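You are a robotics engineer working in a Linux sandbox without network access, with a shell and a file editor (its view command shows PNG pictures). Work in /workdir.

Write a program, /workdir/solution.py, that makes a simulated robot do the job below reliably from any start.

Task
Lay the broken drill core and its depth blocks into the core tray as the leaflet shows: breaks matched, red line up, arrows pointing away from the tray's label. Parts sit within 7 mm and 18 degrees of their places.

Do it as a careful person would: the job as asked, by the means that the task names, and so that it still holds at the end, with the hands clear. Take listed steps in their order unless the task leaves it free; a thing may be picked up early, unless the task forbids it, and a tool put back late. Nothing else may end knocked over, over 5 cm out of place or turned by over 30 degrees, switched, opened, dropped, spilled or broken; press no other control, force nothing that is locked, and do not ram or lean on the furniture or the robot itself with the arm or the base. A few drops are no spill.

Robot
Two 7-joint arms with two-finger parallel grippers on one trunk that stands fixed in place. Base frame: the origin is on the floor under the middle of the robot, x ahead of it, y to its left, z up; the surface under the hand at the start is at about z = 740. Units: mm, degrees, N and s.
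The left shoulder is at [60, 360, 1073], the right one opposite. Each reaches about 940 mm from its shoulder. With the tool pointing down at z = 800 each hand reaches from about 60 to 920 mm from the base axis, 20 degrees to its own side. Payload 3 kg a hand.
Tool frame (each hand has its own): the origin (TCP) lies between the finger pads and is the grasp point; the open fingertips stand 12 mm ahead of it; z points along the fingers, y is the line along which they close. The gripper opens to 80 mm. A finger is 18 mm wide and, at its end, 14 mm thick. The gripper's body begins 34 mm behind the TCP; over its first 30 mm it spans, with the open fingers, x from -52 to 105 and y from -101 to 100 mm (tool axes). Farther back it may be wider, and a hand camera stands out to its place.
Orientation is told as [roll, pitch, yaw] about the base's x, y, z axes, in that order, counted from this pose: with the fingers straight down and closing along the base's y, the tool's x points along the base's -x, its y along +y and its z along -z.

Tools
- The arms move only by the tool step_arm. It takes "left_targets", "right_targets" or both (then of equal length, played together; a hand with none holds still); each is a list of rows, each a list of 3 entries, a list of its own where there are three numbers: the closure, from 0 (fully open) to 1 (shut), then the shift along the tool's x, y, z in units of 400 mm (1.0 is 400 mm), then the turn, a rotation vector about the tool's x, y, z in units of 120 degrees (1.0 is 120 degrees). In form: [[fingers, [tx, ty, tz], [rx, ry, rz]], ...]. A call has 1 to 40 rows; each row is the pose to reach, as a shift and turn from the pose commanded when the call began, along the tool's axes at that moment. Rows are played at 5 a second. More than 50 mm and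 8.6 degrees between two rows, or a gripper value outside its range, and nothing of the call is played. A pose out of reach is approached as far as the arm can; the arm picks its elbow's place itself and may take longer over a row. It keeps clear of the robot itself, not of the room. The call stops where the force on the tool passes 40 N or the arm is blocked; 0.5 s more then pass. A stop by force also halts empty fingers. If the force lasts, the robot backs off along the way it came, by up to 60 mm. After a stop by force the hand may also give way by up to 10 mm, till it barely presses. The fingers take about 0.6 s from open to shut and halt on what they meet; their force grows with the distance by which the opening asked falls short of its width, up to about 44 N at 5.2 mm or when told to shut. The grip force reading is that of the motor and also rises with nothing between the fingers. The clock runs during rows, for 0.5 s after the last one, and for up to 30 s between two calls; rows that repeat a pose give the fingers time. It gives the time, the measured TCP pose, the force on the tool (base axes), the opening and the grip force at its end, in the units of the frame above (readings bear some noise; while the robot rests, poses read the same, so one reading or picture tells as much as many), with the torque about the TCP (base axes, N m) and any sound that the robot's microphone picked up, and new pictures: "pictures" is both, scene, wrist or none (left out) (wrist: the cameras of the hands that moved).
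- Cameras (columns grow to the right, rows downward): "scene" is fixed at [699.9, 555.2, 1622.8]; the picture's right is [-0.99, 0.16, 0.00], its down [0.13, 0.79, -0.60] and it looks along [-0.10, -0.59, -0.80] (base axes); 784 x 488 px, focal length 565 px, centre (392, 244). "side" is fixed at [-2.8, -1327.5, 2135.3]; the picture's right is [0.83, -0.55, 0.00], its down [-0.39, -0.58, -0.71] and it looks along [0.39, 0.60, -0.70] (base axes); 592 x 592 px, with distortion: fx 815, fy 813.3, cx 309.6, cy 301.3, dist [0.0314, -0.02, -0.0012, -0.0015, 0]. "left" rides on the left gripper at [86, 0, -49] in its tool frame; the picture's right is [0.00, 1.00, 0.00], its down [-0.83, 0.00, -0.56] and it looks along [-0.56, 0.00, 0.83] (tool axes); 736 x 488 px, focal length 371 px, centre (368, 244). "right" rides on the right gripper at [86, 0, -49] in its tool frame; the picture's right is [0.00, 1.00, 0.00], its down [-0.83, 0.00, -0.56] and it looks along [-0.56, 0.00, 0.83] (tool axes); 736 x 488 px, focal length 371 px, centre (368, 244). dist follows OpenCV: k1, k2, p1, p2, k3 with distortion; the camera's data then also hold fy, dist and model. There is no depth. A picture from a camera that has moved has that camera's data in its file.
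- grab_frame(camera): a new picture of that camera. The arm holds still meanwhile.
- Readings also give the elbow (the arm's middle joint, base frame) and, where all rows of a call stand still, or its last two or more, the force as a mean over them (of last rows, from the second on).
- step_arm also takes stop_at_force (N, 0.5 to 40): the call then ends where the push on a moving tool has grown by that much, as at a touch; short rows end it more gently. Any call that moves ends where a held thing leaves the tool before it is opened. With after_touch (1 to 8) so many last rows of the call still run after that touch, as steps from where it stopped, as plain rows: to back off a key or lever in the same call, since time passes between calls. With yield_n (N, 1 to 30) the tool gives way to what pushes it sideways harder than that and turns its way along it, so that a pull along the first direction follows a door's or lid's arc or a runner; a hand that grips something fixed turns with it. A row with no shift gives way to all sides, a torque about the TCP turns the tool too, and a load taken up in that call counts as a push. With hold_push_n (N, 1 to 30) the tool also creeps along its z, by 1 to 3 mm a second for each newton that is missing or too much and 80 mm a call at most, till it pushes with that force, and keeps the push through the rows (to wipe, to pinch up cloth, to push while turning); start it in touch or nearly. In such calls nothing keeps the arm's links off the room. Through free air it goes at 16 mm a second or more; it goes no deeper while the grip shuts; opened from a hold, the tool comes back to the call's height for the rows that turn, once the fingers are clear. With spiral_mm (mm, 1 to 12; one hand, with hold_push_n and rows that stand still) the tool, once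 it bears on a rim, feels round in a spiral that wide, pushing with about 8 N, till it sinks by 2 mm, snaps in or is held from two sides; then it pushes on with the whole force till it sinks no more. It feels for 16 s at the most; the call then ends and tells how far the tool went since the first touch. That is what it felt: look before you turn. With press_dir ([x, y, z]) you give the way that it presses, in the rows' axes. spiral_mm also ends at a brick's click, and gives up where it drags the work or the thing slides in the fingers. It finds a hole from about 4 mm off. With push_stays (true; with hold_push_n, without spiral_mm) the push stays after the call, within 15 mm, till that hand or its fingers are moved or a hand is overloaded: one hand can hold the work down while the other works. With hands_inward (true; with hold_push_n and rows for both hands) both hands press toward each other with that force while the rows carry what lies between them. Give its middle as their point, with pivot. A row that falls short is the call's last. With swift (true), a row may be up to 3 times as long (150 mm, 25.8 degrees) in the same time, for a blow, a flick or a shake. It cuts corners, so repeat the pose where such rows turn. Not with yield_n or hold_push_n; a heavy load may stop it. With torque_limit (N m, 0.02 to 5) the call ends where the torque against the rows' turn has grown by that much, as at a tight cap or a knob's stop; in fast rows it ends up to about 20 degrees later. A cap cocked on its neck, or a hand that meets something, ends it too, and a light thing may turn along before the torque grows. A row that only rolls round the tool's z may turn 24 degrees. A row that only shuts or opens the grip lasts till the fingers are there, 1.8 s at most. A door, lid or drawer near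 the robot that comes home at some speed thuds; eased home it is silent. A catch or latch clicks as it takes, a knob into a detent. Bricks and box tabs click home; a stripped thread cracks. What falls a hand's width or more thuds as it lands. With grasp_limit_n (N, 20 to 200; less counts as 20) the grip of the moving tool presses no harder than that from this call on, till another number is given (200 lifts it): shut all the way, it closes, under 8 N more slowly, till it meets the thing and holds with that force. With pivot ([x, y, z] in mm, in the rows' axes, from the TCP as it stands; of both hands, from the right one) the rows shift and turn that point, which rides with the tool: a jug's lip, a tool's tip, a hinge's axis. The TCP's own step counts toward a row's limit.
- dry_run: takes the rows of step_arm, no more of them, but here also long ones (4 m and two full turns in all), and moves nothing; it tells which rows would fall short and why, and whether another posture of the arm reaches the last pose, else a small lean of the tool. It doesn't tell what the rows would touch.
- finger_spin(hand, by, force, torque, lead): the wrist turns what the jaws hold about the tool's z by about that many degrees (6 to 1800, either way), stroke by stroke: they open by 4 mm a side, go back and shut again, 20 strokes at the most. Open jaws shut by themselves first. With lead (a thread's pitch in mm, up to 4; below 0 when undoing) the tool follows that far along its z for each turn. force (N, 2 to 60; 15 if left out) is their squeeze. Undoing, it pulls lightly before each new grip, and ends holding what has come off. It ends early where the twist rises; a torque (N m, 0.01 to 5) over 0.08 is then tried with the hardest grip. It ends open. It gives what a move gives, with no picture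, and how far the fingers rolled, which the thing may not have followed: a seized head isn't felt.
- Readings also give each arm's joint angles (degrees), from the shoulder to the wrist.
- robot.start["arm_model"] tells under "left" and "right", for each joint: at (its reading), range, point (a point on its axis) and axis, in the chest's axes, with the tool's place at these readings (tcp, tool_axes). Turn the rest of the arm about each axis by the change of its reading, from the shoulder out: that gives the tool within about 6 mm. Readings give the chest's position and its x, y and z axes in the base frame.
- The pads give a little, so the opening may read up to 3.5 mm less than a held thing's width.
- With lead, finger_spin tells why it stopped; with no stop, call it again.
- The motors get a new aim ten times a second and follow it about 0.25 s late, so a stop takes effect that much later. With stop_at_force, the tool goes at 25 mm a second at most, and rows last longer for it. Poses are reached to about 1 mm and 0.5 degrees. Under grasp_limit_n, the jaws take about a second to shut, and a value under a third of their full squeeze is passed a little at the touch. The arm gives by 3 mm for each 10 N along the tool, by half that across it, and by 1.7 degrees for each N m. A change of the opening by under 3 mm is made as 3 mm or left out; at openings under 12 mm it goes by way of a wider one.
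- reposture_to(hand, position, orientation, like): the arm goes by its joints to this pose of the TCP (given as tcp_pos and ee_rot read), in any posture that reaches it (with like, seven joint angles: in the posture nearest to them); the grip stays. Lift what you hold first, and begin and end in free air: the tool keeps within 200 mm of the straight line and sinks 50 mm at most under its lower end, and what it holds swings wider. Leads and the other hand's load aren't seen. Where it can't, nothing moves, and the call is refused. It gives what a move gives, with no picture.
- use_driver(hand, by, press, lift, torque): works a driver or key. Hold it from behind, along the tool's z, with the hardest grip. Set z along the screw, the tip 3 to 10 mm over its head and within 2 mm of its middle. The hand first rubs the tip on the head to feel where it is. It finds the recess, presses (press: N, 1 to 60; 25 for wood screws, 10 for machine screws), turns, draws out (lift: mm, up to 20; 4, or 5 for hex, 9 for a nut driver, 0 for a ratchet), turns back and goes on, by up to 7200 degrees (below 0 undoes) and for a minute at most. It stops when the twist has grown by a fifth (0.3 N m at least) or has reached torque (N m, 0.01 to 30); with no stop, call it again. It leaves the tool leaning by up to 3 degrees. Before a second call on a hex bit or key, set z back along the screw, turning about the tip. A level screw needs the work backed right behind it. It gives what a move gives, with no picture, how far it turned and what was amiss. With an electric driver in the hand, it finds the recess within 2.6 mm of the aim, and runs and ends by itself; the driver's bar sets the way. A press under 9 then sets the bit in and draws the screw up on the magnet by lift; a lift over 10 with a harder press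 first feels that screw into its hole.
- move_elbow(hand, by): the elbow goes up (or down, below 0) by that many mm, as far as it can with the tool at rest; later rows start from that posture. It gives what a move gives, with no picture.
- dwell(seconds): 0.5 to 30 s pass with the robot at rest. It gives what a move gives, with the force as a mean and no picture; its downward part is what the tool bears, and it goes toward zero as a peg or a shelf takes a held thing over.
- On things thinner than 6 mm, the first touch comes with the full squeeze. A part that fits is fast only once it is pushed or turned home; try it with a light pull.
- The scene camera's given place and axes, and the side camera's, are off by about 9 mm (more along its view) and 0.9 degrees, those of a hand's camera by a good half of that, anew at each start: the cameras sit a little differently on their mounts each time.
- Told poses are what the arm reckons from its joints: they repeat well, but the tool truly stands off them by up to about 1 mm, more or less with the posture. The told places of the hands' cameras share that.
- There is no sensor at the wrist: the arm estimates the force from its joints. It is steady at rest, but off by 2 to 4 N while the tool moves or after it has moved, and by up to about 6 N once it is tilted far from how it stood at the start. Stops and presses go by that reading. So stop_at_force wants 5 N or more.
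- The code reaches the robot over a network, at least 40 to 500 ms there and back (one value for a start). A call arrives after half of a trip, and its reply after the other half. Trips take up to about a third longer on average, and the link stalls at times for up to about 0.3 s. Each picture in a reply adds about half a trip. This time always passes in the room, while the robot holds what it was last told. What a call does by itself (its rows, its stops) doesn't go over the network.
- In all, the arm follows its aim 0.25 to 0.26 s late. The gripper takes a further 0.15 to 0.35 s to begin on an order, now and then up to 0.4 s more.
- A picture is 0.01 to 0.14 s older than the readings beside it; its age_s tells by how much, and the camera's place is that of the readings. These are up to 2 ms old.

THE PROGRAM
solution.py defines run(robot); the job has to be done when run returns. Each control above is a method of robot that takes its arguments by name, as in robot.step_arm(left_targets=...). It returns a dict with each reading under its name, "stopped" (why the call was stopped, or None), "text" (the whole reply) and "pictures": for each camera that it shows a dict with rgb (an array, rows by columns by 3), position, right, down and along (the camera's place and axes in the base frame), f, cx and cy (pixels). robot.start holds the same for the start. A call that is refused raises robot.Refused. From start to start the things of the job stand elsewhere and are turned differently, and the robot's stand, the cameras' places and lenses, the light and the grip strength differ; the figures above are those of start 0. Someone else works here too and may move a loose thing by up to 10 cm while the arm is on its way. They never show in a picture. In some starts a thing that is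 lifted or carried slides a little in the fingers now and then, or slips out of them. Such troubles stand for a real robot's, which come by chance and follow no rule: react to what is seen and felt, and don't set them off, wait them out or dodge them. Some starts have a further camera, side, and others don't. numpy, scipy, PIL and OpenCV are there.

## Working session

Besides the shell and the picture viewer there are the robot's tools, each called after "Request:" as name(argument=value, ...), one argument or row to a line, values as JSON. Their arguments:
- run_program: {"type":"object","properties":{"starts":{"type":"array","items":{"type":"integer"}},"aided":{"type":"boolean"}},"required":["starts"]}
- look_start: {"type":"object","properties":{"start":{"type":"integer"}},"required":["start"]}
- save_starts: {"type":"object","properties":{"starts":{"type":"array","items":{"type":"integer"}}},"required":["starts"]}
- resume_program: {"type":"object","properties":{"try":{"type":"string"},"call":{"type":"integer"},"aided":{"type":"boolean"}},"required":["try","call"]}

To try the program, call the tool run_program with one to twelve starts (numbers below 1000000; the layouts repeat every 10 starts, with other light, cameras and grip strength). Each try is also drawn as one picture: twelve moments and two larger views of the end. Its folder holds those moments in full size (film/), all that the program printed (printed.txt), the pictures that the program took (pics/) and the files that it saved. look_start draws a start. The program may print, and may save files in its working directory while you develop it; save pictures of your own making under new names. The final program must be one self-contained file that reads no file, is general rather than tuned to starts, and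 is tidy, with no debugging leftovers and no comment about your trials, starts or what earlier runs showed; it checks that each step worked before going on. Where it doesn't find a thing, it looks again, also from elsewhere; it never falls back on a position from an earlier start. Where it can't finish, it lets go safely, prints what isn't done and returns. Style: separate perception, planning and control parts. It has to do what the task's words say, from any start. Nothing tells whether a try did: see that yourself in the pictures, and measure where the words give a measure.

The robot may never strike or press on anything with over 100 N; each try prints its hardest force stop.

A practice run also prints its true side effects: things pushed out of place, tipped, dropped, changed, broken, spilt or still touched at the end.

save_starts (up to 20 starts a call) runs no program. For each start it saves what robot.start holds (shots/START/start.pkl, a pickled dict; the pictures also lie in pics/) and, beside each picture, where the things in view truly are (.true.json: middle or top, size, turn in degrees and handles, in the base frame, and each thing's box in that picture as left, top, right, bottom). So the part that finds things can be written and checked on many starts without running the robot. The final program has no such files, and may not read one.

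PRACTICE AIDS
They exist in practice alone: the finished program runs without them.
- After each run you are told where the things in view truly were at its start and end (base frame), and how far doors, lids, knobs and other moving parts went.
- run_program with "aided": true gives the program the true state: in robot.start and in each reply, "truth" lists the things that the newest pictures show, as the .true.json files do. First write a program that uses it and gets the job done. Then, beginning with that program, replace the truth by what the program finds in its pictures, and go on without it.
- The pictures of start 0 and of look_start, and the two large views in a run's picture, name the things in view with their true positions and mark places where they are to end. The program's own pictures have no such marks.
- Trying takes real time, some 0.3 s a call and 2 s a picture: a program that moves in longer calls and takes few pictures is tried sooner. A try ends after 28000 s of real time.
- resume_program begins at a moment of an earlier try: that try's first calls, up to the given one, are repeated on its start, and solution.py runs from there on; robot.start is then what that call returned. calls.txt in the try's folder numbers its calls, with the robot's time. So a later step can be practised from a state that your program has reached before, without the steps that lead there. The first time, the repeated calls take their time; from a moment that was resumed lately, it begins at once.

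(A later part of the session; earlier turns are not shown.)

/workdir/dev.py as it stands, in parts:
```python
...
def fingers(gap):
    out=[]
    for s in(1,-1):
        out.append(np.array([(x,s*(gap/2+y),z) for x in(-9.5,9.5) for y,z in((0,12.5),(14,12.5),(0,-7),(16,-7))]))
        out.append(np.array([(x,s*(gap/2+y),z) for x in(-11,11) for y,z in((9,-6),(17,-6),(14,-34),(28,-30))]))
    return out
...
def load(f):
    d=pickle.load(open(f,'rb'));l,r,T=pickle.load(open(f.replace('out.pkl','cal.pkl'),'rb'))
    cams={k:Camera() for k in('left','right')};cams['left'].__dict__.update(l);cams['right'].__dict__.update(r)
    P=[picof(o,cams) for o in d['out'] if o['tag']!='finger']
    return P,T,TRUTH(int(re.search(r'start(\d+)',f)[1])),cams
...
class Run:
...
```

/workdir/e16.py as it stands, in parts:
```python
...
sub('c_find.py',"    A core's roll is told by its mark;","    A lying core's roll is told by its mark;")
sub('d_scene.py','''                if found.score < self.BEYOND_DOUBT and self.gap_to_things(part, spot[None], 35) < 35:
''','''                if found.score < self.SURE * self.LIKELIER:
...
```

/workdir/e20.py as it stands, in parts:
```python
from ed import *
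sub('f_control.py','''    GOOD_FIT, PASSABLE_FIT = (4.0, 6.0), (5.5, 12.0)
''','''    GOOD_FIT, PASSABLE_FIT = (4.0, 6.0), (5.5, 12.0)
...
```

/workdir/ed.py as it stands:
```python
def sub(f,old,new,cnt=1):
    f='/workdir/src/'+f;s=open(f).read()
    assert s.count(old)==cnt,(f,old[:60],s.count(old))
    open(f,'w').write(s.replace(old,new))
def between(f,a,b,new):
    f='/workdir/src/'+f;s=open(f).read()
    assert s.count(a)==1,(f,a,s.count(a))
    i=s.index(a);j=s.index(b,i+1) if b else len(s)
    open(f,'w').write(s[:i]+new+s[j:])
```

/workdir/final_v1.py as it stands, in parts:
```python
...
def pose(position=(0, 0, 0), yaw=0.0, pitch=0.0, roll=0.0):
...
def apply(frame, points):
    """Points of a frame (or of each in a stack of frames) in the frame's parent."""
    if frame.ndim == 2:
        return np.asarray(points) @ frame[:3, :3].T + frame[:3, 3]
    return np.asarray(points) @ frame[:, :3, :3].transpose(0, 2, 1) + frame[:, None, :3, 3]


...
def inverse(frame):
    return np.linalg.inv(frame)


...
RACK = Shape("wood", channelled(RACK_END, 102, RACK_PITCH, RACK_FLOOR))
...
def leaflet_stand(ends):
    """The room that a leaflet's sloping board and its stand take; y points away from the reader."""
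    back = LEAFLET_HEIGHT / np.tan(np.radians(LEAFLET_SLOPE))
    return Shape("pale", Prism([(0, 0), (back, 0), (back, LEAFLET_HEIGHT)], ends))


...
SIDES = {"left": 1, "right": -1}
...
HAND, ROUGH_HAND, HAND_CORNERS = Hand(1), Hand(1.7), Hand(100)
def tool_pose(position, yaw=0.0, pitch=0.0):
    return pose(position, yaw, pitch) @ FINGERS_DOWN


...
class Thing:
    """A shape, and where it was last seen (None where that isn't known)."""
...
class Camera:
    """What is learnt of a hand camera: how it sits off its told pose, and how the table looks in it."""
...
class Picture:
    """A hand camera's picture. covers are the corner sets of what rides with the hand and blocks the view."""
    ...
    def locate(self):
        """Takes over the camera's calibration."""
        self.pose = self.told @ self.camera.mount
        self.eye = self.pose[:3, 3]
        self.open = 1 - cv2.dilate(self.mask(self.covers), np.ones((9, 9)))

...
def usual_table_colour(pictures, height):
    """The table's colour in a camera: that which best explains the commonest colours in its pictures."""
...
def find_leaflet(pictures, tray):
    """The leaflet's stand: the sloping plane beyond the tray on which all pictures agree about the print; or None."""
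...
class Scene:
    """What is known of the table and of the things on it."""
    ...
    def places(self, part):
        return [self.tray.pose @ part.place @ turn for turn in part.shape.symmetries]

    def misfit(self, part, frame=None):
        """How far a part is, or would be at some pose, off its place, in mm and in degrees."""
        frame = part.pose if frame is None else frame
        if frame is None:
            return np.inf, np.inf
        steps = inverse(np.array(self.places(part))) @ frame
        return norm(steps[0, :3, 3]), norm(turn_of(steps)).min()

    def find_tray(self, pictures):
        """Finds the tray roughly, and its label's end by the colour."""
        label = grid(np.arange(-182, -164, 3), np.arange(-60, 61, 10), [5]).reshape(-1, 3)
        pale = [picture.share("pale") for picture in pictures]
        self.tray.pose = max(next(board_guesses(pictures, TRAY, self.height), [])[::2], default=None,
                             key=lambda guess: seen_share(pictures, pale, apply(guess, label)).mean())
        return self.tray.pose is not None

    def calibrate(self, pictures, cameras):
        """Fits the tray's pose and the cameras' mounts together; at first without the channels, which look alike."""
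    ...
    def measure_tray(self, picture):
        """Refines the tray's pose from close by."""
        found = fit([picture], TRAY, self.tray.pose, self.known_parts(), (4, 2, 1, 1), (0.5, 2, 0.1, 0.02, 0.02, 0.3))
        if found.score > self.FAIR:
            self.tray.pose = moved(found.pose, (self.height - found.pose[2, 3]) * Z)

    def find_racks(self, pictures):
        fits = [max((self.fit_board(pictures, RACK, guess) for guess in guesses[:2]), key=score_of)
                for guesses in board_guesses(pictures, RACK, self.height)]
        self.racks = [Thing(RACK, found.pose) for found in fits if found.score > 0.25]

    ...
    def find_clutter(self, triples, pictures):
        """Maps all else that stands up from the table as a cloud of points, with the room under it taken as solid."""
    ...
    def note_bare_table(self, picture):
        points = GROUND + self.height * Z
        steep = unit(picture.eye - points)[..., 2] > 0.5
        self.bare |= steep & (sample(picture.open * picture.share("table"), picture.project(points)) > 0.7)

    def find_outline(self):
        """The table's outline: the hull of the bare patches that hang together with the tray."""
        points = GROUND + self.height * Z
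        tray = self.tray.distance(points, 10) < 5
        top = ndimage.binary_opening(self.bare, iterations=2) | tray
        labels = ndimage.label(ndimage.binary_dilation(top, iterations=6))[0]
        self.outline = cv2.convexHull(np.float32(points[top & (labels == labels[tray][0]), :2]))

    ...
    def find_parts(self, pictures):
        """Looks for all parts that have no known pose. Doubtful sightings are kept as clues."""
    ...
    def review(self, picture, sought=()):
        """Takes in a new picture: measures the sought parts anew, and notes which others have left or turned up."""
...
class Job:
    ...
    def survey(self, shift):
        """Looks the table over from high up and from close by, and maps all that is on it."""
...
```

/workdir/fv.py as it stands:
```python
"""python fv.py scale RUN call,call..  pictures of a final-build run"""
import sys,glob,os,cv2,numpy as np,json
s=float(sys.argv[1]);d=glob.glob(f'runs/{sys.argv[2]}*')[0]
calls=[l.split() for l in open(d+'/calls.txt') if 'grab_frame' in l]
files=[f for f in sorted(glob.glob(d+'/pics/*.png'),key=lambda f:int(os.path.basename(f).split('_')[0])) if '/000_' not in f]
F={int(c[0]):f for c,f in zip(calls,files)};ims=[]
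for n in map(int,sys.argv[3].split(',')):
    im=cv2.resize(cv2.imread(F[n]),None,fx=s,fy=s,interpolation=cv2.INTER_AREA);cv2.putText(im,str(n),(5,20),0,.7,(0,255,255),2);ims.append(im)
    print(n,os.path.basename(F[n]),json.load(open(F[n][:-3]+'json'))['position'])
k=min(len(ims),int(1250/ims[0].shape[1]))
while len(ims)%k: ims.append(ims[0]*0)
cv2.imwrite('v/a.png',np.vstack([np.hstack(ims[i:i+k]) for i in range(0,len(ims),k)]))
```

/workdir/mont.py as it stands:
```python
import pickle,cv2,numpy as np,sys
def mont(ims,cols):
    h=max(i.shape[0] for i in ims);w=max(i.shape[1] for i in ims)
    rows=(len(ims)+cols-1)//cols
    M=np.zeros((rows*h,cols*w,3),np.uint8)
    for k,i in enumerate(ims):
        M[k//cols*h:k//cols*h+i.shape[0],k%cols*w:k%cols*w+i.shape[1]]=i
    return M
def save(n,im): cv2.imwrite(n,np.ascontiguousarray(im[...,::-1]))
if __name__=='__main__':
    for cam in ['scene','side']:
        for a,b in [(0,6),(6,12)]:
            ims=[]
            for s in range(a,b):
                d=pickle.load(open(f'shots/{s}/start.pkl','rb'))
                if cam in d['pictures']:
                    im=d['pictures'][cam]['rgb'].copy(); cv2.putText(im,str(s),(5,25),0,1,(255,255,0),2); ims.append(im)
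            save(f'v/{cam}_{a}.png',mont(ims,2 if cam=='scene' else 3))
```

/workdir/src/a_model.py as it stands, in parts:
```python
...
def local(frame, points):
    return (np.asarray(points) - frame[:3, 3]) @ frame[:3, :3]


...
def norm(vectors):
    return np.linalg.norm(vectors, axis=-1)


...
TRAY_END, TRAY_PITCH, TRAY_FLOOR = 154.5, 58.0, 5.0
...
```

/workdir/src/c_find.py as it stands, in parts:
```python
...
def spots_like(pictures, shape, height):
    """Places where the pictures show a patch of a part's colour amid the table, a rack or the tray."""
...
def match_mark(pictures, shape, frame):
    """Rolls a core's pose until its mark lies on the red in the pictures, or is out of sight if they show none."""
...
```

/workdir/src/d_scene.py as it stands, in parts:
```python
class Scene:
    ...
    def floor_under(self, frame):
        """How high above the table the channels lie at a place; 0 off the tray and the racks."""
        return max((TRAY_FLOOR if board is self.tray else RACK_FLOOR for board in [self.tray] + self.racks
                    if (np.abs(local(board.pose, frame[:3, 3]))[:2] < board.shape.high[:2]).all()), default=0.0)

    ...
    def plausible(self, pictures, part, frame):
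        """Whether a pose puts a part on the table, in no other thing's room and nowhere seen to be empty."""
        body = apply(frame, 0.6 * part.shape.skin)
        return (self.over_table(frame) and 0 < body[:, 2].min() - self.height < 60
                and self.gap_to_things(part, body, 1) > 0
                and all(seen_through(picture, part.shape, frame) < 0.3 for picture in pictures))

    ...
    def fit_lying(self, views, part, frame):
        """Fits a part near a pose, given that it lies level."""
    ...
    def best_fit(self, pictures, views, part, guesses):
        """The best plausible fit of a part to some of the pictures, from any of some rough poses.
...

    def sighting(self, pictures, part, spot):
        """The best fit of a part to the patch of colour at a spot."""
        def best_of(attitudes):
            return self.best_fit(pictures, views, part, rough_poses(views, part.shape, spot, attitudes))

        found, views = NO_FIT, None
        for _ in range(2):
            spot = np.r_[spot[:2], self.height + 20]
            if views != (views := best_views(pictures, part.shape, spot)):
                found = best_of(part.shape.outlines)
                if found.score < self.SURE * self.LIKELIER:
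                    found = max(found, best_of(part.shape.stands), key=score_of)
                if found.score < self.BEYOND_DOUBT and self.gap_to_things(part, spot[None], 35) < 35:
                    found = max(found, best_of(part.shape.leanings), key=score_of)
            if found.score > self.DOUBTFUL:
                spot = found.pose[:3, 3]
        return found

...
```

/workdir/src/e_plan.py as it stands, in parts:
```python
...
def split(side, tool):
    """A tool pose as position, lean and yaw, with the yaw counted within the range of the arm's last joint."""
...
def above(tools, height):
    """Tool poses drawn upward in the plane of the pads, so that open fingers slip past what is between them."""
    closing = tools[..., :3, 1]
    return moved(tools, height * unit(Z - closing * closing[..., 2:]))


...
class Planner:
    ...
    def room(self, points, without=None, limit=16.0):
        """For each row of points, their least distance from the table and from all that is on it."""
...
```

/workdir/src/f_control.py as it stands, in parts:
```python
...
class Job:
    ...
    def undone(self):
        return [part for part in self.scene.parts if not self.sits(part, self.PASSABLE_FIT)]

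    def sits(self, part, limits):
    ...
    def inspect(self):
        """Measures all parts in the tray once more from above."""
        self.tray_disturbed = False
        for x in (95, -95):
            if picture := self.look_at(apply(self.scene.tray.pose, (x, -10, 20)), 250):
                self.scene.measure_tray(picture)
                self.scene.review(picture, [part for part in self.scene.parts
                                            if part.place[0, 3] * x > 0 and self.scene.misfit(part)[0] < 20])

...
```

View /workdir/v/a.png

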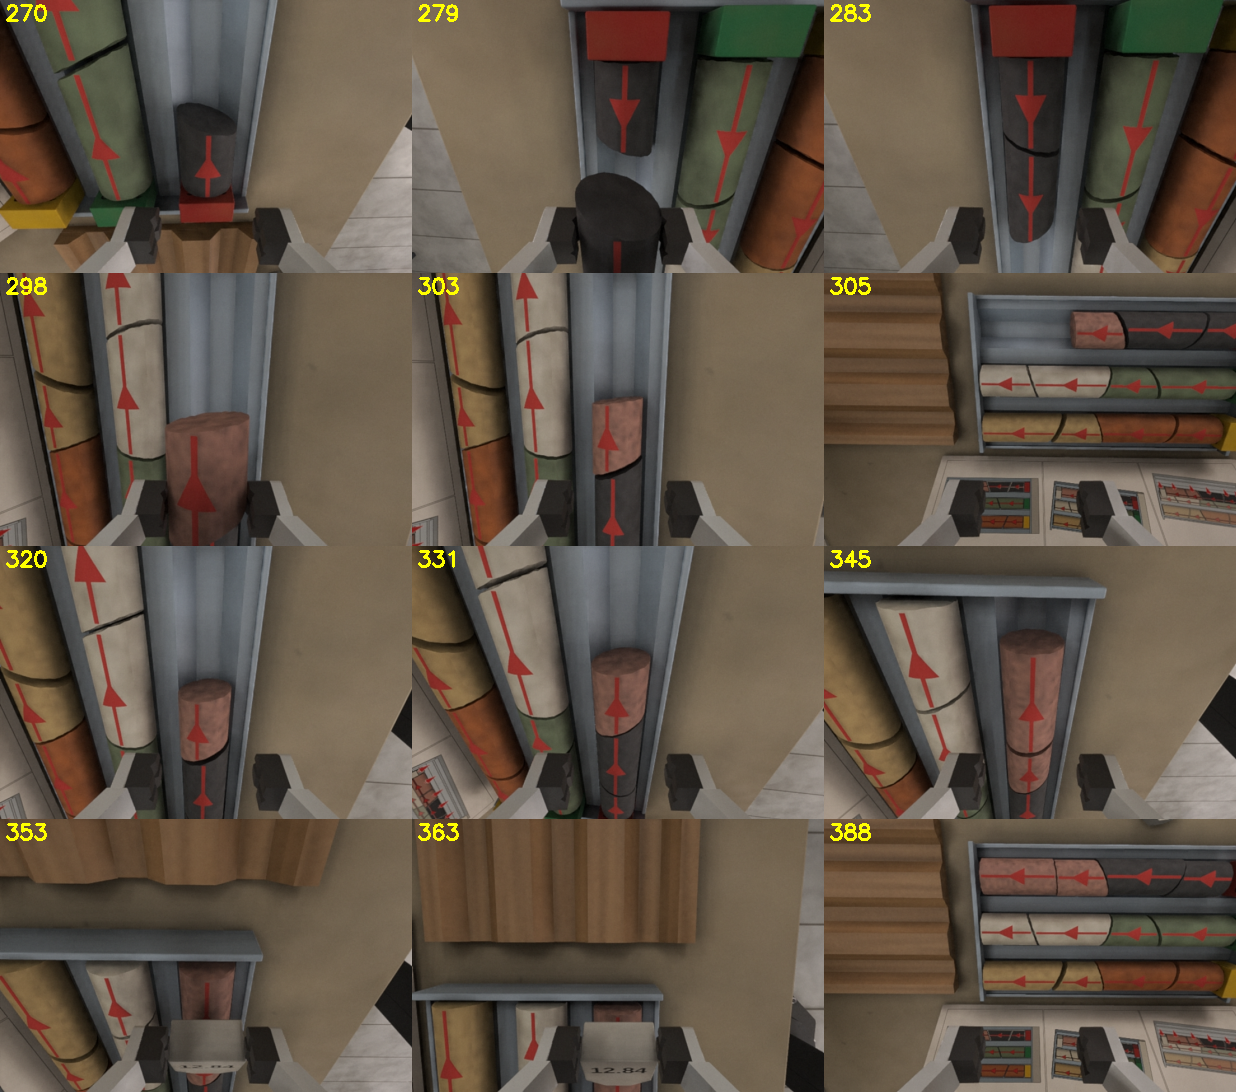

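```bash
cd /workdir && sed -n '341,358p' runs/055_start105/calls.txt | tr '\n' ';'; ls runs/055_start105/film; python fv.py .56 055_start105 347,353,358,390,394,307
```

```text
341 752.5 s grab_frame;342 756.7 s step_arm;343 758.3 s step_arm;344 760.0 s step_arm;345 760.2 s grab_frame;346 764.6 s step_arm;347 764.9 s grab_frame;348 768.8 s step_arm;349 770.5 s step_arm;350 772.0 s step_arm;351 776.3 s step_arm;352 780.6 s step_arm;353 780.8 s grab_frame;354 783.4 s step_arm;355 784.9 s step_arm;356 786.2 s step_arm;357 787.8 s step_arm;358 787.9 s grab_frame;00_0s.png
01_35s.png
02_80s.png
03_156s.png
04_226s.png
05_318s.png
06_495s.png
07_688s.png
08_899s.png
09_1056s.png
10_1236s.png
11_1412s.png
347 393_right.png [592.2, 1.1, 867.9]
353 399_right.png [657.0, -486.7, 872.3]
358 404_right.png [657.4, -467.4, 911.6]
390 437_right.png [665.9, -163.3, 1004.1]
394 442_right.png [659.6, -453.5, 873.8]
307 350_right.png [665.9, -164.2, 1004.8]
```

View /workdir/v/a.png

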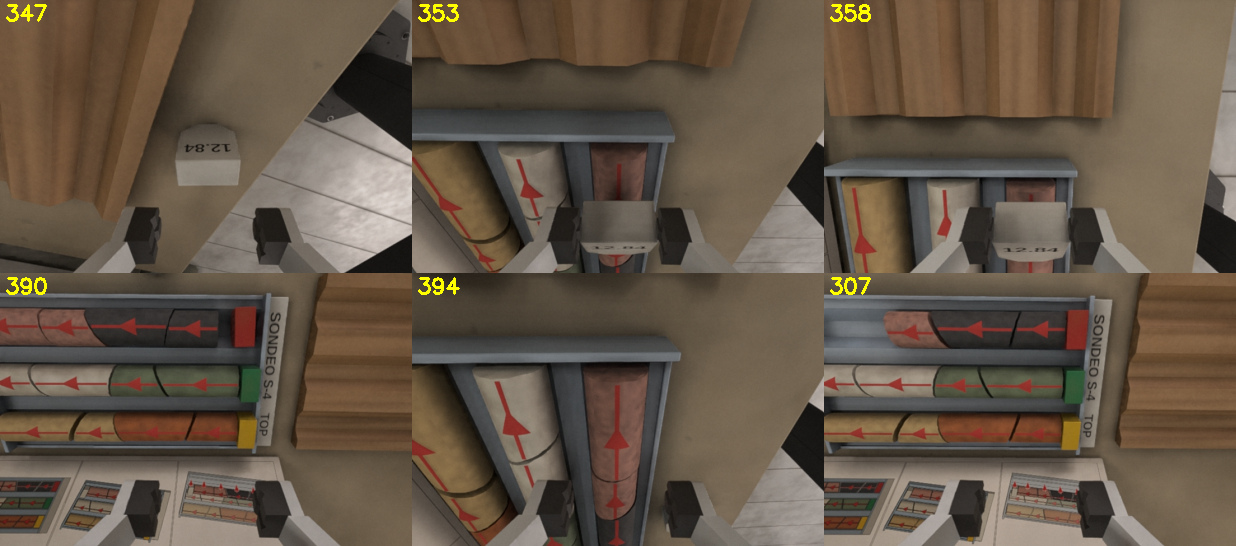

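```bash
cd /workdir && cat > solution.py <<'EOF'
def run(robot):
    print([l for l in robot.start["text"].split("\n") if l and not l.startswith(("left_","chest"))])
EOF
```

```text
(no output)
```

Request:
resume_program(
  try="055_start105",
  call=351,
)

```text
start 105: the program ran to its end; ended at 776 s after 0 calls; force stops 0; side effects: cr block3 is still touched; picture: runs/056_start105/film.png
truly, at the start (base frame, mm): yellow depth block middle [566.0, -201.0, 760.0], turned -7.0 degrees; short laterite piece middle [581.0, -748.0, 758.0], turned -174.0 degrees; long laterite piece middle [895.0, 81.0, 758.0], turned 19.0 degrees; short sandstone piece middle [557.0, -74.0, 758.0], turned 178.0 degrees; long sandstone piece middle [700.0, -619.0, 766.0], turned -90.0 degrees; green depth block middle [570.0, -151.0, 760.0], turned 103.0 degrees; long marl piece middle [632.0, 121.0, 766.0], turned -90.0 degrees; short marl piece middle [892.0, -640.0, 758.0], turned 95.0 degrees; long limestone piece middle [632.0, -626.0, 766.0], turned 90.0 degrees; short limestone piece middle [900.0, 192.0, 758.0], turned 58.0 degrees; red depth block middle [562.0, -656.0, 760.0], turned -104.0 degrees; short basalt piece middle [700.0, -497.0, 766.0], turned -90.0 degrees; long basalt piece middle [570.0, 162.0, 758.0], turned 65.0 degrees; short granite piece middle [652.0, 250.0, 758.0], turned 33.0 degrees; long granite piece middle [555.0, -531.0, 758.0], turned 121.0 degrees; white depth block middle [559.0, 79.0, 760.0], turned -66.0 degrees
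truly, at the end (base frame, mm): yellow depth block middle [773.0, -116.0, 765.0], turned -91.0 degrees; short laterite piece middle [773.0, -159.0, 763.0], turned -90.0 degrees; long laterite piece middle [773.0, -227.0, 763.0], turned -90.0 degrees; short sandstone piece middle [774.0, -297.0, 763.0], turned -90.0 degrees; long sandstone piece middle [774.0, -364.0, 763.0], turned -90.0 degrees; green depth block middle [715.0, -116.0, 765.0], turned 90.0 degrees; long marl piece middle [715.0, -175.0, 763.0], turned -90.0 degrees; short marl piece middle [715.0, -241.0, 763.0], turned -90.0 degrees; long limestone piece middle [715.0, -312.0, 763.0], turned -90.0 degrees; short limestone piece middle [714.0, -379.0, 763.0], turned -90.0 degrees; red depth block middle [657.0, -118.0, 765.0], turned -89.0 degrees; short basalt piece middle [657.0, -157.0, 763.0], turned -89.0 degrees; long basalt piece middle [657.0, -222.0, 763.0], turned -90.0 degrees; short granite piece middle [657.0, -281.0, 763.0], turned -90.0 degrees; long granite piece middle [657.0, -350.0, 763.0], turned -89.0 degrees; white depth block middle [637.0, -74.0, 794.0], turned -75.0 degrees
['clock: 776.3', 'right_tcp_pos: [638.2, -74.4, 824.4]', 'right_ee_rot: [-0.2, -0.1, 104.8]', 'right_wrist_force: [-1.1, -1.8, 0.3]', 'right_ft_torque: [0.15, -0.11, 0.07]', 'right_finger_gap: 35.5', 'right_grasp_force: 29.0', 'right_joint angles: [27.5, 36.0, -1.3, 105.5, 1.4, 38.4, -79.4]', 'right_elbow: [285.0, -245.0, 1280.1]', "right joints allow a turn about the tool's z of: [230.0, -160.0]"]
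```

```bash
cd /workdir && cp final_v1.py solution.py && cat runs/055_start105/pics/399_right.json; cat > fin.py <<'EOF'
# offline replay of a final-build run's pictures
from dev import *
import json
class Final:
    def __init__(s,name):
        s.dir=glob.glob(f'/workdir/runs/{name}*')[0]
        calls=[int(l.split()[0]) for l in open(s.dir+'/calls.txt') if 'grab_frame' in l]
        files=[f for f in sorted(glob.glob(s.dir+'/pics/*.png'),key=lambda f:int(os.path.basename(f).split('_')[0])) if '/000_' not in f]
        s.F=dict(zip(calls,files));s.calls=calls;s.cams={k:Camera() for k in SIDES}
        s.mount={k:inverse(tool_pose((440,y,1230),0,-14))@s.campose(calls[i]) for k,y,i in(('left',335,0),('right',-115,3))}
    def shot(s,n): return json.load(open(s.F[n][:-3]+'json'))
    def campose(s,n):
        j=s.shot(n);T=pose(j['position']);T[:3,:3]=np.transpose([j['right'],j['down'],j['along']]);return T
    def pic(s,n,gap=44):
        side='left' if 'left' in s.F[n] else 'right';tool=s.campose(n)@inverse(s.mount[side])
        boxes=apply(tool,HAND_CORNERS.fingers(gap)).reshape(2,-1,8,3)
        return Picture(dict(s.shot(n),rgb=np.ascontiguousarray(cv2.imread(s.F[n])[...,::-1])),s.cams[side],[np.concatenate(p) for f in boxes for p in itertools.pairwise(f)])
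    def scene(s):
        f=s.dir+'/survey.pkl';S=Scene()
        if not os.path.exists(f):
            P=[s.pic(n,80) for n in s.calls[:23]];high,low=P[:9],P[9:];cams=list(s.cams.values())
            for c in cams: c.table_colour=usual_table_colour([v for v in high if v.camera is c],S.height)
            S.find_tray(high);S.calibrate(low,cams)
            for p in P: p.locate();S.note_bare_table(p)
            S.find_outline();S.leaflet=find_leaflet(high[::3]+low,S.tray.pose);S.find_racks(high[::3]+low);S.find_parts(high[::3]+low)
            S.find_clutter(zip(high[::3],high[1::3],high[2::3]),P)
            pickle.dump((S.tray.pose,[r.pose for r in S.racks],[p.pose for p in S.parts],S.bare,S.clutter.data,S.leaflet.shape.prisms[0].ends,S.leaflet.pose,{k:c.__dict__ for k,c in s.cams.items()}),open(f,'wb'))
        S.tray.pose,racks,parts,S.bare,cl,ends,lp,cams=pickle.load(open(f,'rb'))
        S.height=S.tray.pose[2,3];S.racks=[Thing(RACK,r) for r in racks];S.clutter=cKDTree(cl);S.leaflet=Thing(leaflet_stand(ends),lp);S.find_outline()
        for p,T in zip(S.parts,parts): p.pose=T
        for k in SIDES: s.cams[k].__dict__.update(cams[k])
        return S
EOF
cat > t77.py <<'EOF'
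from fin import *
R=Final('055_start105')
for order in (1,-1):
    S=R.scene()
    for p in S.parts: p.pose=S.places(p)[0]
    S.parts[-1].pose=pose((560,-160,760))
    for n,x in((388,95),(390,-95)):
        pic=R.pic(n);S.measure_tray(pic)
        S.review(pic,[p for p in S.parts[::order] if p.place[0,3]*x>0 and S.misfit(p)[0]<20])
    print(order,[(p.name[:10],None if p.pose is None else round((inverse(S.places(p)[0])@p.pose)[0,3],1)) for p in S.parts])
EOF
python t77.py | sed 's/np.float64//g'
```

```text
{"position": [657.0, -486.7, 872.3], "right": [-1.0, -0.0038, 0.004], "down": [-0.0009, 0.8254, 0.5645], "along": [-0.0053, 0.5645, -0.8254], "f": 370.6, "cx": 368.0, "cy": 244.0, "age_s": 0.077}1 [('yellow dep', (-2.5)), ('short late', (-1.7)), ('long later', (-1.0)), ('short sand', (-2.9)), ('long sands', (0.6)), ('green dept', (-0.7)), ('long marl ', (-0.1)), ('short marl', (0.5)), ('long limes', (-0.6)), ('short lime', (-0.7)), ('red depth ', (1.6)), ('short basa', (2.2)), ('long basal', (0.1)), ('short gran', (0.6)), ('long grani', (18.4)), ('white dept', (-241.2))]
-1 [('yellow dep', (-2.4)), ('short late', (-1.6)), ('long later', (-1.0)), ('short sand', (-2.9)), ('long sands', (0.6)), ('green dept', (-0.6)), ('long marl ', (-0.1)), ('short marl', (0.5)), ('long limes', (-0.6)), ('short lime', (-0.6)), ('red depth ', (9.1)), ('short basa', None), ('long basal', (21.9)), ('short gran', (19.8)), ('long grani', (18.4)), ('white dept', (-241.2))]
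```

```bash
cd /workdir && cat > t78.py <<'EOF'
from fin import *
R=Final('055_start105')
S=R.scene()
for p in S.parts: p.pose=S.places(p)[0]
S.parts[-1].pose=pose((560,-160,760))
bf=Scene.best_fit;pl=Scene.plausible
def b(s,pics,views,part,g):
    r=bf(s,pics,views,part,g)
    if 'basalt' in part.name: print('  best',part.name,'%.2f'%r.score,r.pose is not None and (inverse(S.places(part)[0])@r.pose)[:3,3])
    return r
Scene.best_fit=b
for n,x in((388,95),(390,-95)):
    pic=R.pic(n);S.measure_tray(pic)
    S.review(pic,[p for p in S.parts[::-1] if p.place[0,3]*x>0 and S.misfit(p)[0]<20])
p=S.parts[11];print(p.pose,len(p.clues))
for dx in (0,10,15,20,25):
    f=S.fit_lying([pic],p,S.places(p)[0]@pose(dx*X));print(dx,'%.2f'%f.score,(inverse(S.places(p)[0])@f.pose)[:3,3],S.plausible([pic],p,f.pose))
EOF
python t78.py; sed -n '/^def rough_poses/,/^def [a-z_]*(.*$/p' src/c_find.py | head -60
```

```text
  best long basalt piece 0.47 [-0.78 -0.57  0.09]
  best long basalt piece 0.54 [21.92 -1.55  0.07]
  best long basalt piece 0.29 [19.29 -0.24 11.25]
  best long basalt piece 0.47 [19.29  0.29  6.07]
  best short basalt piece 0.21 [1.35 0.69 0.13]
  best short basalt piece 0.00 False
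  best short basalt piece 0.00 False
  best short basalt piece 0.17 [-10.9   -0.38   0.14]
  best short basalt piece 0.00 False
  best short basalt piece 0.00 False
  best short basalt piece 0.00 False
  best short basalt piece 0.00 False
  best short basalt piece 0.00 False
  best short basalt piece 0.00 False
  best short basalt piece 0.00 False
  best short basalt piece 0.00 False
  best short basalt piece 0.00 False
None 1
0 0.19 [-0.14  0.44  0.13] True
10 0.18 [9.67 0.59 0.13] True
15 0.22 [14.65  0.44  0.12] True
20 0.63 [23.42  0.5   0.12] True
25 0.64 [23.39  0.48  0.12] True
def rough_poses(views, shape, spot, attitudes):
    """The poses in which a part's outline matches the patch of colour at a spot.

    A lying core's roll is told by its mark; where that is out of sight, several rolls are given.
    """
    for rest in attitudes:
        guess = match_outline(views, shape, [pose(spot, yaw) @ moved(rest, -20 * Z) for yaw in range(0, 360, 20)])
        if contrast(views, shape, guess) < 0.4:
            continue
        if isinstance(shape, Block) or tilt_of(rest) > 85:
            yield guess
            continue
        for frame in (match_mark(views, shape, guess @ pose(yaw=yaw)) for yaw in (0, 180)):
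            if mark_hidden(views, frame):
                yield from (match_outline(views, shape, [frame @ pose(roll=roll)]) for roll in (-72, -24, 24, 72))
            else:
                yield match_mark(views, shape, match_outline(views, shape, [frame]))


def textured(grey):
```

```bash
cd /workdir && cat t31.py; head -c 600 base31.txt; sed -n '/^def fit(/,/^def seen_through/p' src/b_percept.py src/c_find.py | head -150
```

```text
# normal flow of all layouts, with routes
from sim import *
for k in map(int,sys.argv[1:]):
    S=fresh(k);P=Planner(S);print('layout',k);tt=time.time();rt=0;ex=[]
    for p in S.parts:
        out=[]
        for n in range(8):
            m=P.next_move(p)
            if not m.side: out.append('NONE');break
            q=m.part;T=q.pose@m.grasp;home=tool_pose(np.multiply(HOME_PLACE,(1,SIDES[m.side],1)))
            r1=P.route(m.side,home,above(T,55),m.opening) is not None;r2=True
            if m.kind is not touches:
                keep,q.pose=q.pose,None;t=time.time();load=apply(inverse(m.grasp),q.shape.skin)
                path=P.route(m.side,moved(T,P.hover_at(keep)*Z),moved(m.end@m.grasp,P.hover_at(m.end)*Z),36,load);r2=path is not None;rt=max(rt,time.time()-t)
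                if r2: ex.append((len(path),sum(S.gap_to_edge(t)<110 for t in path),P.room(apply(path,load)).min(),P.arm_room(m.side,path).min(),np.isinf(posture_costs(m.side,path)).sum()))
                q.pose=settle(S,q,m.end)
            else: q.pose=after_roll(m);print(split(m.side,T),UPPER_ARM+FOREARM-norm(postures_of(m.side,T[None])[0]-SHOULDERS[m.side]),P.arm_room(m.side,T[None],q))
            out.append('%s%s%s%.0f%s%s'%('' if q is p else '*','' if m.kind is not touches else 'roll-',m.side[0].upper() if m.kind is skew_grasps else m.side[0],m.cost,'' if S.misfit(q)[0]<1 else '(%.0f,%.0f y%.0f t%.0f)'%(*q.pose[:2,3],angles_of(q.pose)[0],tilt_of(q.pose)),'' if r1 and r2 else ' ROUTE%s%s'%(r1,r2)))
            if S.misfit(p)[0]<1: break
        if len(out)>1 or 'N' in out[0] or 'RO' in out[0] or m.cost>10: print('  ',p.name,*out)
        p.pose=S.places(p)[0]
    ex=np.array(ex);print('   %.0fs route max %.1fs; steps %d strip %d; min room %s; unreachable %s'%(time.time()-tt,rt,ex[:,0].sum(),ex[:,1].sum(),np.sort(ex[:,2:4],0)[:3].T.round().tolist(),ex[:,4][ex[:,4]>0]),flush=True)
layout 0
   short sandstone piece l20(540,-12 y0 t0) r4
   short marl piece r16
   short limestone piece l18(540,-12 y180 t0) r0
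   short granite piece l21(540,-12 y0 t0) r1
   16s route max 0.2s; steps 478 strip 66; min room [[11.0, 12.0, 14.0], [14.0, 16.0, 16.0]]; unreachable []
layout 1
   short laterite piece r22(604,-168 y180 t0) l6
   long laterite piece l26(604,-168 y180 t0) r8
   short sandstone piece l27(604,-168 y0 t0) r4
   short marl piece r15(604,-168 y0 t0) r0
   short basalt piece R10(604,-168 y0 t0) l1
   14s route max 0.2s; steps 475 strip 88; min room [[5.0, 12.0, 14.0], [10def fit(pictures, shape, guess, others=(), reaches=(5, 3, 1.5, 1), slack=(10, 10, 10, 20, 20, 20), axes=None,
        cameras=()):
    """Moves a shape from a guess until its edges lie on those in the pictures.

    reaches are the search widths of the rounds in mm. slack is how far the guess may be off, along and
    about its own axes or the given ones. The mounts of the given cameras are adjusted along with the shape.
    """
    frame, score, count = guess, 0.0, 0
    others = [other for other in others if other.distance(guess[None, :3, 3], 200)[0] < norm(shape.high) + 110]
    own_axes = np.kron(np.eye(2), (guess if axes is None else axes)[:3, :3].T) / np.array(slack)[:, None]
    for reach in reaches:
        found = []
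        for picture in pictures:
            pixels = max(2.0, reach * picture.focal / norm(picture.eye - frame[:3, 3]))
            edges = find_edges(picture, shape, frame, others, pixels)
            if edges:
                found.append((picture, edges, pixels))
        if not found:
            return Fit(guess, 0.0, 0)
        for tolerance in (1.0, 0.5, 0.3):
            matrix = np.zeros((6 + 6 * len(cameras),) * 2)
            vector = np.zeros(len(matrix))
            matrix[:6, :6] = own_axes.T @ own_axes
            vector[:6] = matrix[:6, :6] @ np.r_[(frame - guess)[:3, 3], turn_of(frame @ inverse(guess))]
            for i, camera in enumerate(cameras):
                span, firmness = slice(6 + 6 * i, 12 + 6 * i), 1 / np.square([5, 5, 8, 0.6, 0.6, 0.6])
                matrix[span, span] = np.diag(firmness)
                vector[span] = firmness * np.r_[camera.mount[:3, 3], turn_of(camera.mount)]
            hits = []
            for picture, edges, pixels in found:
                errors, by_shape, by_mount = edge_errors(picture, frame, edges)
                slopes = np.hstack([by_shape] + [by_mount * (camera is picture.camera) for camera in cameras])
                weights = 0.3 * edges.weights / (1 + (errors / (tolerance * pixels)) ** 2) ** 2
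                matrix += slopes.T @ (weights[:, None] * slopes)
                vector += slopes.T @ (weights * errors)
                hits.append(edges.weights * (np.abs(errors) < 0.6 * pixels))
            change = -np.linalg.solve(matrix, vector).reshape(-1, 2, 3)
            frame = moved(frame, *change[0])
            for camera, step in zip(cameras, change[1:]):
                camera.mount = camera.mount @ moved(pose(), *step)
            for picture in pictures if cameras else ():
                picture.locate()
            score, count = np.concatenate(hits).mean(), sum(map(len, hits))
    return Fit(frame, score, count)


# ======================================================================================
# Perception: finding things
# ======================================================================================

CELL = 4.0
GROUND = grid(np.arange(380, 1040, CELL), np.arange(-1000, 760, CELL), [0])[:, :, 0]


def usual_table_colour(pictures, height):
    """The table's colour in a camera: that which best explains the commonest colours in its pictures."""
    points = GROUND[::2, ::2].reshape(-1, 3) + height * Z
    colours = np.concatenate([sample(log_colours(picture.rgb, 1.5), picture.project(points))[picture.shows(points)]
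                              for picture in pictures])
    tints, casts = cKDTree(colours[:, :2]), grid(np.arange(-0.1, 0.3, 0.01), np.arange(-0.4, 0, 0.01)).reshape(-1, 2)
    counts = [tints.query_ball_point(casts + COLOURS[name][0][0][:2], 0.025, return_length=True)
              for name in ("table", "pale", "tray", "wood")]
    middle = casts[np.sqrt(counts).sum(axis=0).argmax()]
    for _ in range(3):
        middle = np.median(colours[tints.query_ball_point(middle[:2], 0.03)], axis=0)
    return middle


def ground_map(pictures, colour, height):
    """How much of a colour the pictures show at each cell of a level plane."""
    return seen_share(pictures, [picture.share(colour) for picture in pictures], GROUND + height * Z)


def peaks_of(scores, least, apart):
    """The cells of a map's peaks, best first."""
    scores = scores.copy()
    while scores.max() > least:
        cell = np.unravel_index(scores.argmax(), scores.shape)
        yield cell
        scores[norm(GROUND - GROUND[cell]) < apart] = least


def board_guesses(pictures, shape, height):
    """For each flat thing like the tray that may lie on the table, its rough poses at four quarter turns."""
    shares = ground_map(pictures, shape.colour, height + 14) - ground_map(pictures, "table", height + 14)
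    cells = grid(*[np.arange(-54, 55) * CELL] * 2, [0])[:, :, 0]
    scores = []
    for yaw in range(0, 180, 2):
        outside = (np.abs(local(pose(yaw=yaw), cells)) - shape.high)[..., :2].max(axis=-1) - 6
        weights = np.clip(-outside / CELL, -1, 1) * np.clip((24 - outside) / CELL, 0, 1)
        scores.append(cv2.filter2D(shares, -1, weights / weights.clip(0).sum()))
    scores = np.array(scores)
    for peak in peaks_of(scores.max(axis=0), 0.45, 200):
        near = norm(GROUND - GROUND[peak]) < 40
        yaws = 2 * scores[:, peak[0], peak[1]].argmax() + np.arange(0, 360, 90)
        yield [pose(GROUND[near][scores[yaw % 180 // 2][near].argmax()] + height * Z, yaw) for yaw in yaws]


def spots_like(pictures, shape, height):
    """Places where the pictures show a patch of a part's colour amid the table, a rack or the tray."""
    radii = norm(grid(*[np.arange(-17, 18) * CELL] * 2))
    disc, ring = np.exp(-0.5 * (radii / 11) ** 2), (radii > 45) & (radii < 68)
    points, scores = GROUND + (height + 20) * Z, 0.0
    for picture in pictures:
        pixels = picture.project(points)
        shown = sample(picture.open, pixels) * (unit(picture.eye - points)[..., 2] > 0.42)
        own = shown * sample(picture.body(shape), pixels)
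        seen, around, ground = (cv2.filter2D(image, -1, ring / ring.sum())
                                for image in (shown, own, shown * sample(picture.share("ground"), pixels)))
        seen = np.maximum(seen, 0.3)
        patch = cv2.filter2D(own, -1, disc / disc.sum()) - around / seen
        scores = np.maximum(scores, patch * np.minimum(2 * ground / seen, 1))
    return [points[cell] for cell in itertools.islice(peaks_of(scores, 0.4, 45), 24)]


def overlap(pictures, shape, frame, scale=1.0, covers=()):
    """The area of a shape's outline in the pictures, less some convex covers', and how much of it has its colour."""
    bodies, total = [apply(frame, shape.corners * scale), *covers], np.zeros(2)
    for picture in pictures:
        outlines = [cv2.convexHull((8 * picture.project(corners)).astype(np.int32))[:, 0] for corners in bodies]
        low, high = (outlines[0].min(axis=0) // 8).clip(0), (outlines[0].max(axis=0) // 8 + 2).clip(0)
        window = np.s_[low[1]:high[1], low[0]:high[0]]
        if picture.open[window].size:
            mask = np.zeros_like(picture.open[window])
            for outline in outlines:
                cv2.fillConvexPoly(mask, outline - 8 * low, int(outline is outlines[0]), shift=3)
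            mask *= picture.open[window]
            pixel = local(picture.pose, frame[:3, 3])[2] / picture.focal
            total += np.array([mask.sum(), (mask * picture.body(shape)[window]).sum()]) * pixel ** 2
    return total / len(pictures)


def contrast(pictures, shape, frame, others=()):
    """How much more of a shape's colour lies within its outline than just outside it, from 0 to 1.

    Neighbours are left out where they are tall enough to hide the shape, or have its colour.
    """
    covers = [apply(other.pose, prism.corners)
              for other in others if other.distance(frame[None, :3, 3], 70)[0] < 70
              for prism in other.shape.prisms if np.ptp(prism.corners[:, 2]) > 25 or other.shape.colour == shape.colour]
    inner = overlap(pictures, shape, frame, 1.0, covers)
    outer = overlap(pictures, shape, frame, 1 + 8 / shape.high, covers) - inner
    return inner[1] / max(inner[0], 200) - outer[1] / max(outer[0], 200)


def match_outline(pictures, shape, frames):
    """Takes the best of some attitudes, and shifts and turns it until it covers the most of the shape's colour."""
    def gain(frame):
        return overlap(pictures, shape, frame) @ [-0.5, 1]
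```

```bash
cd /workdir && sed -n '/^def match_outline/,/^def rough_poses/p' src/c_find.py; sed -n '/^class Picture/,/^def find_edges/p' src/b_percept.py
cat > t79.py <<'EOF'
# a laid part is forgotten: is it found again in the final inspection pictures?
from dev import *
bad=n=0;t=time.time()
for name in sys.argv[1:]:
    R=Run(name);out=[]
    for i,x in ((len(R.looks)-2,1),(len(R.looks)-1,-1)):
        pic=R.pic(i);S=R.scene(i)
        for p in S.parts:
            if p.place[0,3]*x<0 or S.misfit(p)[0]>6: continue
            T=p.pose;p.pose=None;S.find_parts([pic]);n+=1
            if p.pose is None or norm((p.pose-T)[:3,3])>4: bad+=1;out.append(p.name[:12]+('' if p.pose is None else ' WRONG%s'%(inverse(T)@p.pose)[:3,3].round())+'?'*len(p.clues))
            p.pose=T
    print(name,out,flush=True)
print(bad,n,'%.0fs'%(time.time()-t))
EOF
(python t79.py 033_start76 033_start77 033_start78 028_start72 > o1.txt & python t79.py 033_start80 033_start89 028_start74 028_start75 > o2.txt; wait); cat o1.txt o2.txt
```

```text
def match_outline(pictures, shape, frames):
    """Takes the best of some attitudes, and shifts and turns it until it covers the most of the shape's colour."""
    def gain(frame):
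        return overlap(pictures, shape, frame) @ [-0.5, 1]

    best = frames[0]
    axes = [X, Y] + [unit(picture.eye - best[:3, 3]) for picture in pictures[:-1]]
    for size in (8, 4, 2):
        if size > 2:
            best = max([best] + [moved(frame, (best - frame)[:3, 3]) for frame in frames], key=gain)
        most = gain(best)
        steps = [(sign * size * axis, None) for axis in axes for sign in (1, -1)]
        steps += [(0, sign * 2 * size * Z) for sign in (1, -1)]
        for _ in range(6):
            before = most
            for step in steps:
                trial = moved(best, *step)
                if (value := gain(trial)) > most:
                    best, most = trial, value
            if most == before:
                break
    return best


def mark_hidden(pictures, frame):
    return all(unit(local(frame, picture.eye))[2] < 0.2 for picture in pictures)


def match_mark(pictures, shape, frame):
    """Rolls a core's pose until its mark lies on the red in the pictures, or is out of sight if they show none."""
    frames = frame @ np.array([pose((x, 0, 0), roll=roll) for roll in range(-180, 180, 3) for x in (-3, 0, 3)])
    points, scores = apply(frames, shape.mark), 0.0
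    for picture in pictures:
        plain = picture.camera.table_colour[0] + COLOURS[shape.colour][0][0][0]
        redness = np.clip((picture.colours()[..., 0] / 3 - plain) / 0.4, 0, 1) * picture.body(shape)
        facing = dot(unit(picture.eye - frames[:, :3, 3]), frames[:, :3, 2])
        scores += np.clip(2 * facing, 0, 1) * sample(picture.open * (redness - 0.25), picture.project(points)).mean(1)
        scores -= 0.01 * facing
    return frames[scores.argmax()]


def best_views(pictures, shape, spot):
    """Up to three pictures from different places that show a patch of the shape's colour well."""
    def worth(picture):
        middle, around = (picture.project(spot + size * np.array([X, -X, Y, -Y])) for size in (10, 40))
        own = (sample(picture.body(shape), middle) * sample(picture.open, middle)).mean()
        sight = picture.eye - spot
        return (own * (0.2 + sample(picture.open, around).mean()) / norm(sight)) ** 2 * sight[2]

    views = []
    for picture in sorted(pictures, key=worth, reverse=True):
        if all(norm(picture.eye - view.eye) > 60 and worth(picture) > 0.15 * worth(view) for view in views):
            views.append(picture)
    return views[:3]


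def seen_through(picture, shape, frame):
    """The share of a part's top through which the picture shows the ground; near 0 if the part is there."""
    points = apply(frame, 0.75 * shape.skin)
    pixels = picture.project(points[points[:, 2] >= np.percentile(points[:, 2], 70)])
    ground, own = sample(picture.share("ground"), pixels), sample(picture.body(shape), pixels)
    return (sample(picture.open, pixels) * np.minimum(ground, 1 - own)).mean()


def fit_part(views, shape, guess, others, **options):
    """Like fit, with a score that also weighs the part's colour and how much of it is in view."""
    frame, score, count = fit(views, shape, guess, others, **options)
    shown = max(view.shows(apply(frame, shape.skin)).mean() for view in views)
    return Fit(frame, score * max(contrast(views, shape, frame, others), 0) * np.clip(2 * shown - 0.6, 0, 1), count)


def print_seen(picture, shape, frame):
    """How plainly a block shows its four digits where it should, from 0 to 1."""
    eye = unit(local(frame, picture.eye))
    points = grid([np.sign(eye[0]) * shape.high[0]], np.arange(-13.5, 14), [2.5, 6.5, 8, 9.5, 11, 12.5, 16.5])
    levels = sample(picture.colours()[..., 2], picture.project(apply(frame, points))).reshape(4, 7, -1).mean(axis=1)
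    darkness = np.minimum(levels[:, 0], levels[:, -1]) - levels[:, 1:-1].mean(axis=1)
    return np.clip(darkness.min() / 0.08, 0, 1) * (abs(eye[0]) > 0.2)


def rough_poses(views, shape, spot, attitudes):
class Picture:
    """A hand camera's picture. covers are the corner sets of what rides with the hand and blocks the view."""

    def __init__(self, shot, camera, covers):
        self.rgb, self.camera, self.covers = shot["rgb"], camera, covers
        self.focal, self.centre = shot["f"], np.array([shot["cx"], shot["cy"]]) - 0.5
        self.told = pose(shot["position"])
        self.told[:3, :3] = Rotation.from_matrix(
            np.column_stack([shot["right"], shot["down"], shot["along"]])).as_matrix()
        self.locate()

    def locate(self):
        """Takes over the camera's calibration."""
        self.pose = self.told @ self.camera.mount
        self.eye = self.pose[:3, 3]
        self.open = 1 - cv2.dilate(self.mask(self.covers), np.ones((9, 9)))

    def cover(self, corners):
        self.covers.append(corners)
        self.locate()

    def project(self, points):
        seen = local(self.pose, points)
        pixels = self.focal * seen[..., :2] / np.maximum(seen[..., 2:], 1.0) + self.centre
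        return np.where(seen[..., 2:] > 0, pixels, 1e3 * seen[..., :2]).clip(-2e4, 2e4)

    def mask(self, corner_sets):
        """1 where any of these convex bodies shows."""
        image = np.zeros(self.rgb.shape[:2], np.float32)
        for corners in corner_sets:
            if (local(self.pose, corners)[:, 2] > 0).all():
                cv2.fillConvexPoly(image, cv2.convexHull(self.project(corners).round().astype(np.int32)), 1)
        return image

    def shows(self, points):
        return sample(self.open, self.project(points)) > 0.99

    @functools.lru_cache(maxsize=4)
    def colours(self):
        return log_colours(self.rgb, 0.6) * np.float32([3, 3, 1])

    def maps(self):
        """The packed maps of how likely each pixel is to show each colour, or any ground that parts lie on."""
        values = log_colours(self.rgb, 1.0) - np.float32(self.camera.table_colour)
        odds = {name: sum(likelihood(values, *entry) for entry in entries) for name, entries in COLOURS.items()}
        total = sum(odds.values()) + 0.3
        odds["ground"] = odds["table"] + odds["wood"] + odds["tray"]
        return {name: packed(odd / total) for name, odd in odds.items()}

    def share(self, colour):
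        return unpacked(self.maps[colour]).reshape(self.open.shape)

    def body(self, shape):
        """For each pixel, how likely it is to show a thing like this, with its red mark if it has one."""
        key = "marked " + shape.colour if len(shape.mark_edges) else shape.colour
        if key not in self.maps:
            own = self.share(shape.colour)
            marked = own + np.minimum(self.share("red"), cv2.dilate(own, np.ones((51, 51))))
            self.maps[key] = packed(cv2.morphologyEx(marked, cv2.MORPH_CLOSE, np.ones((7, 7))))
        return self.share(key)


def seen_share(pictures, images, points):
    """The mean of the images at these points, over the pictures that show them."""
    total = count = 0.0
    for picture, image in zip(pictures, images):
        pixels = picture.project(points)
        weight = sample(picture.open, pixels)
        total, count = total + weight * sample(image, pixels), count + weight
    return total / np.maximum(count, 0.5)


# ======================================================================================
# Perception: fitting a shape to the edges in pictures
# ======================================================================================

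Edges = namedtuple("Edges", "points normals targets weights")
Fit = namedtuple("Fit", "pose score count")
NO_FIT, score_of = Fit(None, 0.0, 0), operator.attrgetter("score")
RAY_STEPS = np.r_[-40:-5:6, -3, -1.5, 1.5, 3, 5:30:3, 30:110:6]


def find_edges(picture, shape, frame, others, reach):
033_start76 ['long limesto WRONG[ 1. -1.  4.]', 'short lateri', 'short basalt?']
033_start77 ['long sandsto?', 'short lateri', 'short basalt?']
033_start78 ['short lateri', 'short basalt', 'long basalt  WRONG[0. 0. 4.]']
028_start72 ['short lateri', 'short basalt?']
11 64 72s
033_start80 ['long granite?', 'short lateri', 'short basalt?']
033_start89 ['long granite', 'short lateri', 'long marl pi', 'short basalt']
028_start74 ['long marl pi WRONG[ 7. -0. -0.]', 'short basalt']
028_start75 ['long sandsto?', 'short lateri', 'short basalt', 'long basalt  WRONG[-1.  0.  4.]']
13 64 71s
```

```bash
cd /workdir && cat > e21.py <<'EOF'
from ed import *
sub('d_scene.py','''    def sighting(self, pictures, part, spot):
''','''    def bedded_poses(self, views, part, spot):
        """Rough poses along the tray's channel at a spot. There a part's outline may run into its neighbours'."""
        x, y, _ = local(self.tray.pose, spot)
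        bed = self.tray.pose @ pose((x, TRAY_PITCH * round(y / TRAY_PITCH), part.place[2, 3]))
        for shift, yaw in itertools.product(range(-32, 33, 8), (0, 180)):
            if self.plausible(views, part, frame := bed @ pose(shift * X, yaw)):
                yield match_mark(views, part.shape, frame) if isinstance(part.shape, Core) else frame

    def sighting(self, pictures, part, spot):
''')
sub('d_scene.py','''                found = best_of(part.shape.outlines)
''','''                found = best_of(part.shape.outlines)
                if found.score < self.BEYOND_DOUBT and self.floor_under(pose(spot)) == TRAY_FLOOR:
                    bedded = self.best_fit(pictures, views, part, self.bedded_poses(views, part, spot))
                    found = max(found, bedded, key=score_of)
''')
sub('f_control.py','''        """Measures all parts in the tray once more from above."""''','''        """Measures all parts in the tray once more from above; the last first, as each may lie in the next one's room."""''')
sub('f_control.py','[part for part in self.scene.parts\n                                            if part.place','[part for part in reversed(self.scene.parts)\n                                            if part.place')
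EOF
python e21.py; awk 'length>120' src/[a-z]_*.py; python t77.py | sed 's/np.float64//g' | tail -1;  (python t79.py 033_start76 033_start77 033_start78 028_start72 > o1.txt & python t79.py 033_start80 033_start89 028_start74 028_start75 > o2.txt; wait); cat o1.txt o2.txt
```

```text
        """Measures all parts in the tray once more from above; the last first, as each may lie in the next one's room."""
-1 [('yellow dep', (-2.4)), ('short late', (-1.6)), ('long later', (-1.0)), ('short sand', (-2.9)), ('long sands', (0.6)), ('green dept', (-0.6)), ('long marl ', (-0.1)), ('short marl', (0.5)), ('long limes', (-0.6)), ('short lime', (-0.6)), ('red depth ', (9.1)), ('short basa', (23.4)), ('long basal', (21.9)), ('short gran', (19.8)), ('long grani', (18.4)), ('white dept', (-241.2))]
033_start76 ['long limesto WRONG[ 1. -1.  4.]', 'short lateri']
033_start77 ['short lateri']
033_start78 ['short lateri']
028_start72 ['short lateri']
5 64 73s
033_start80 ['short lateri']
033_start89 ['short lateri']
028_start74 []
028_start75 ['short lateri']
3 64 72s
```

```bash
cd /workdir && cat > t80.py <<'EOF'
from dev import *
for name in ('033_start77','033_start80'):
    R=Run(name);i=len(R.looks)-1;pic=R.pic(i);S=R.scene(i);p=S.parts[1];T=p.pose;p.pose=None
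    print([local(T,s).round() for s in spots_like([pic],p.shape,S.height)])
    f=S.sighting([pic],p,T[:3,3]);print(f.score,(inverse(T)@f.pose)[:3,3])
EOF
python t80.py
```

```text
[array([78., -5., -3.])]
1.142525151373057 [-0.3   0.29  0.01]
[array([80.,  2., -3.])]
1.253373149852684 [ 1.03  0.14 -0.01]
```

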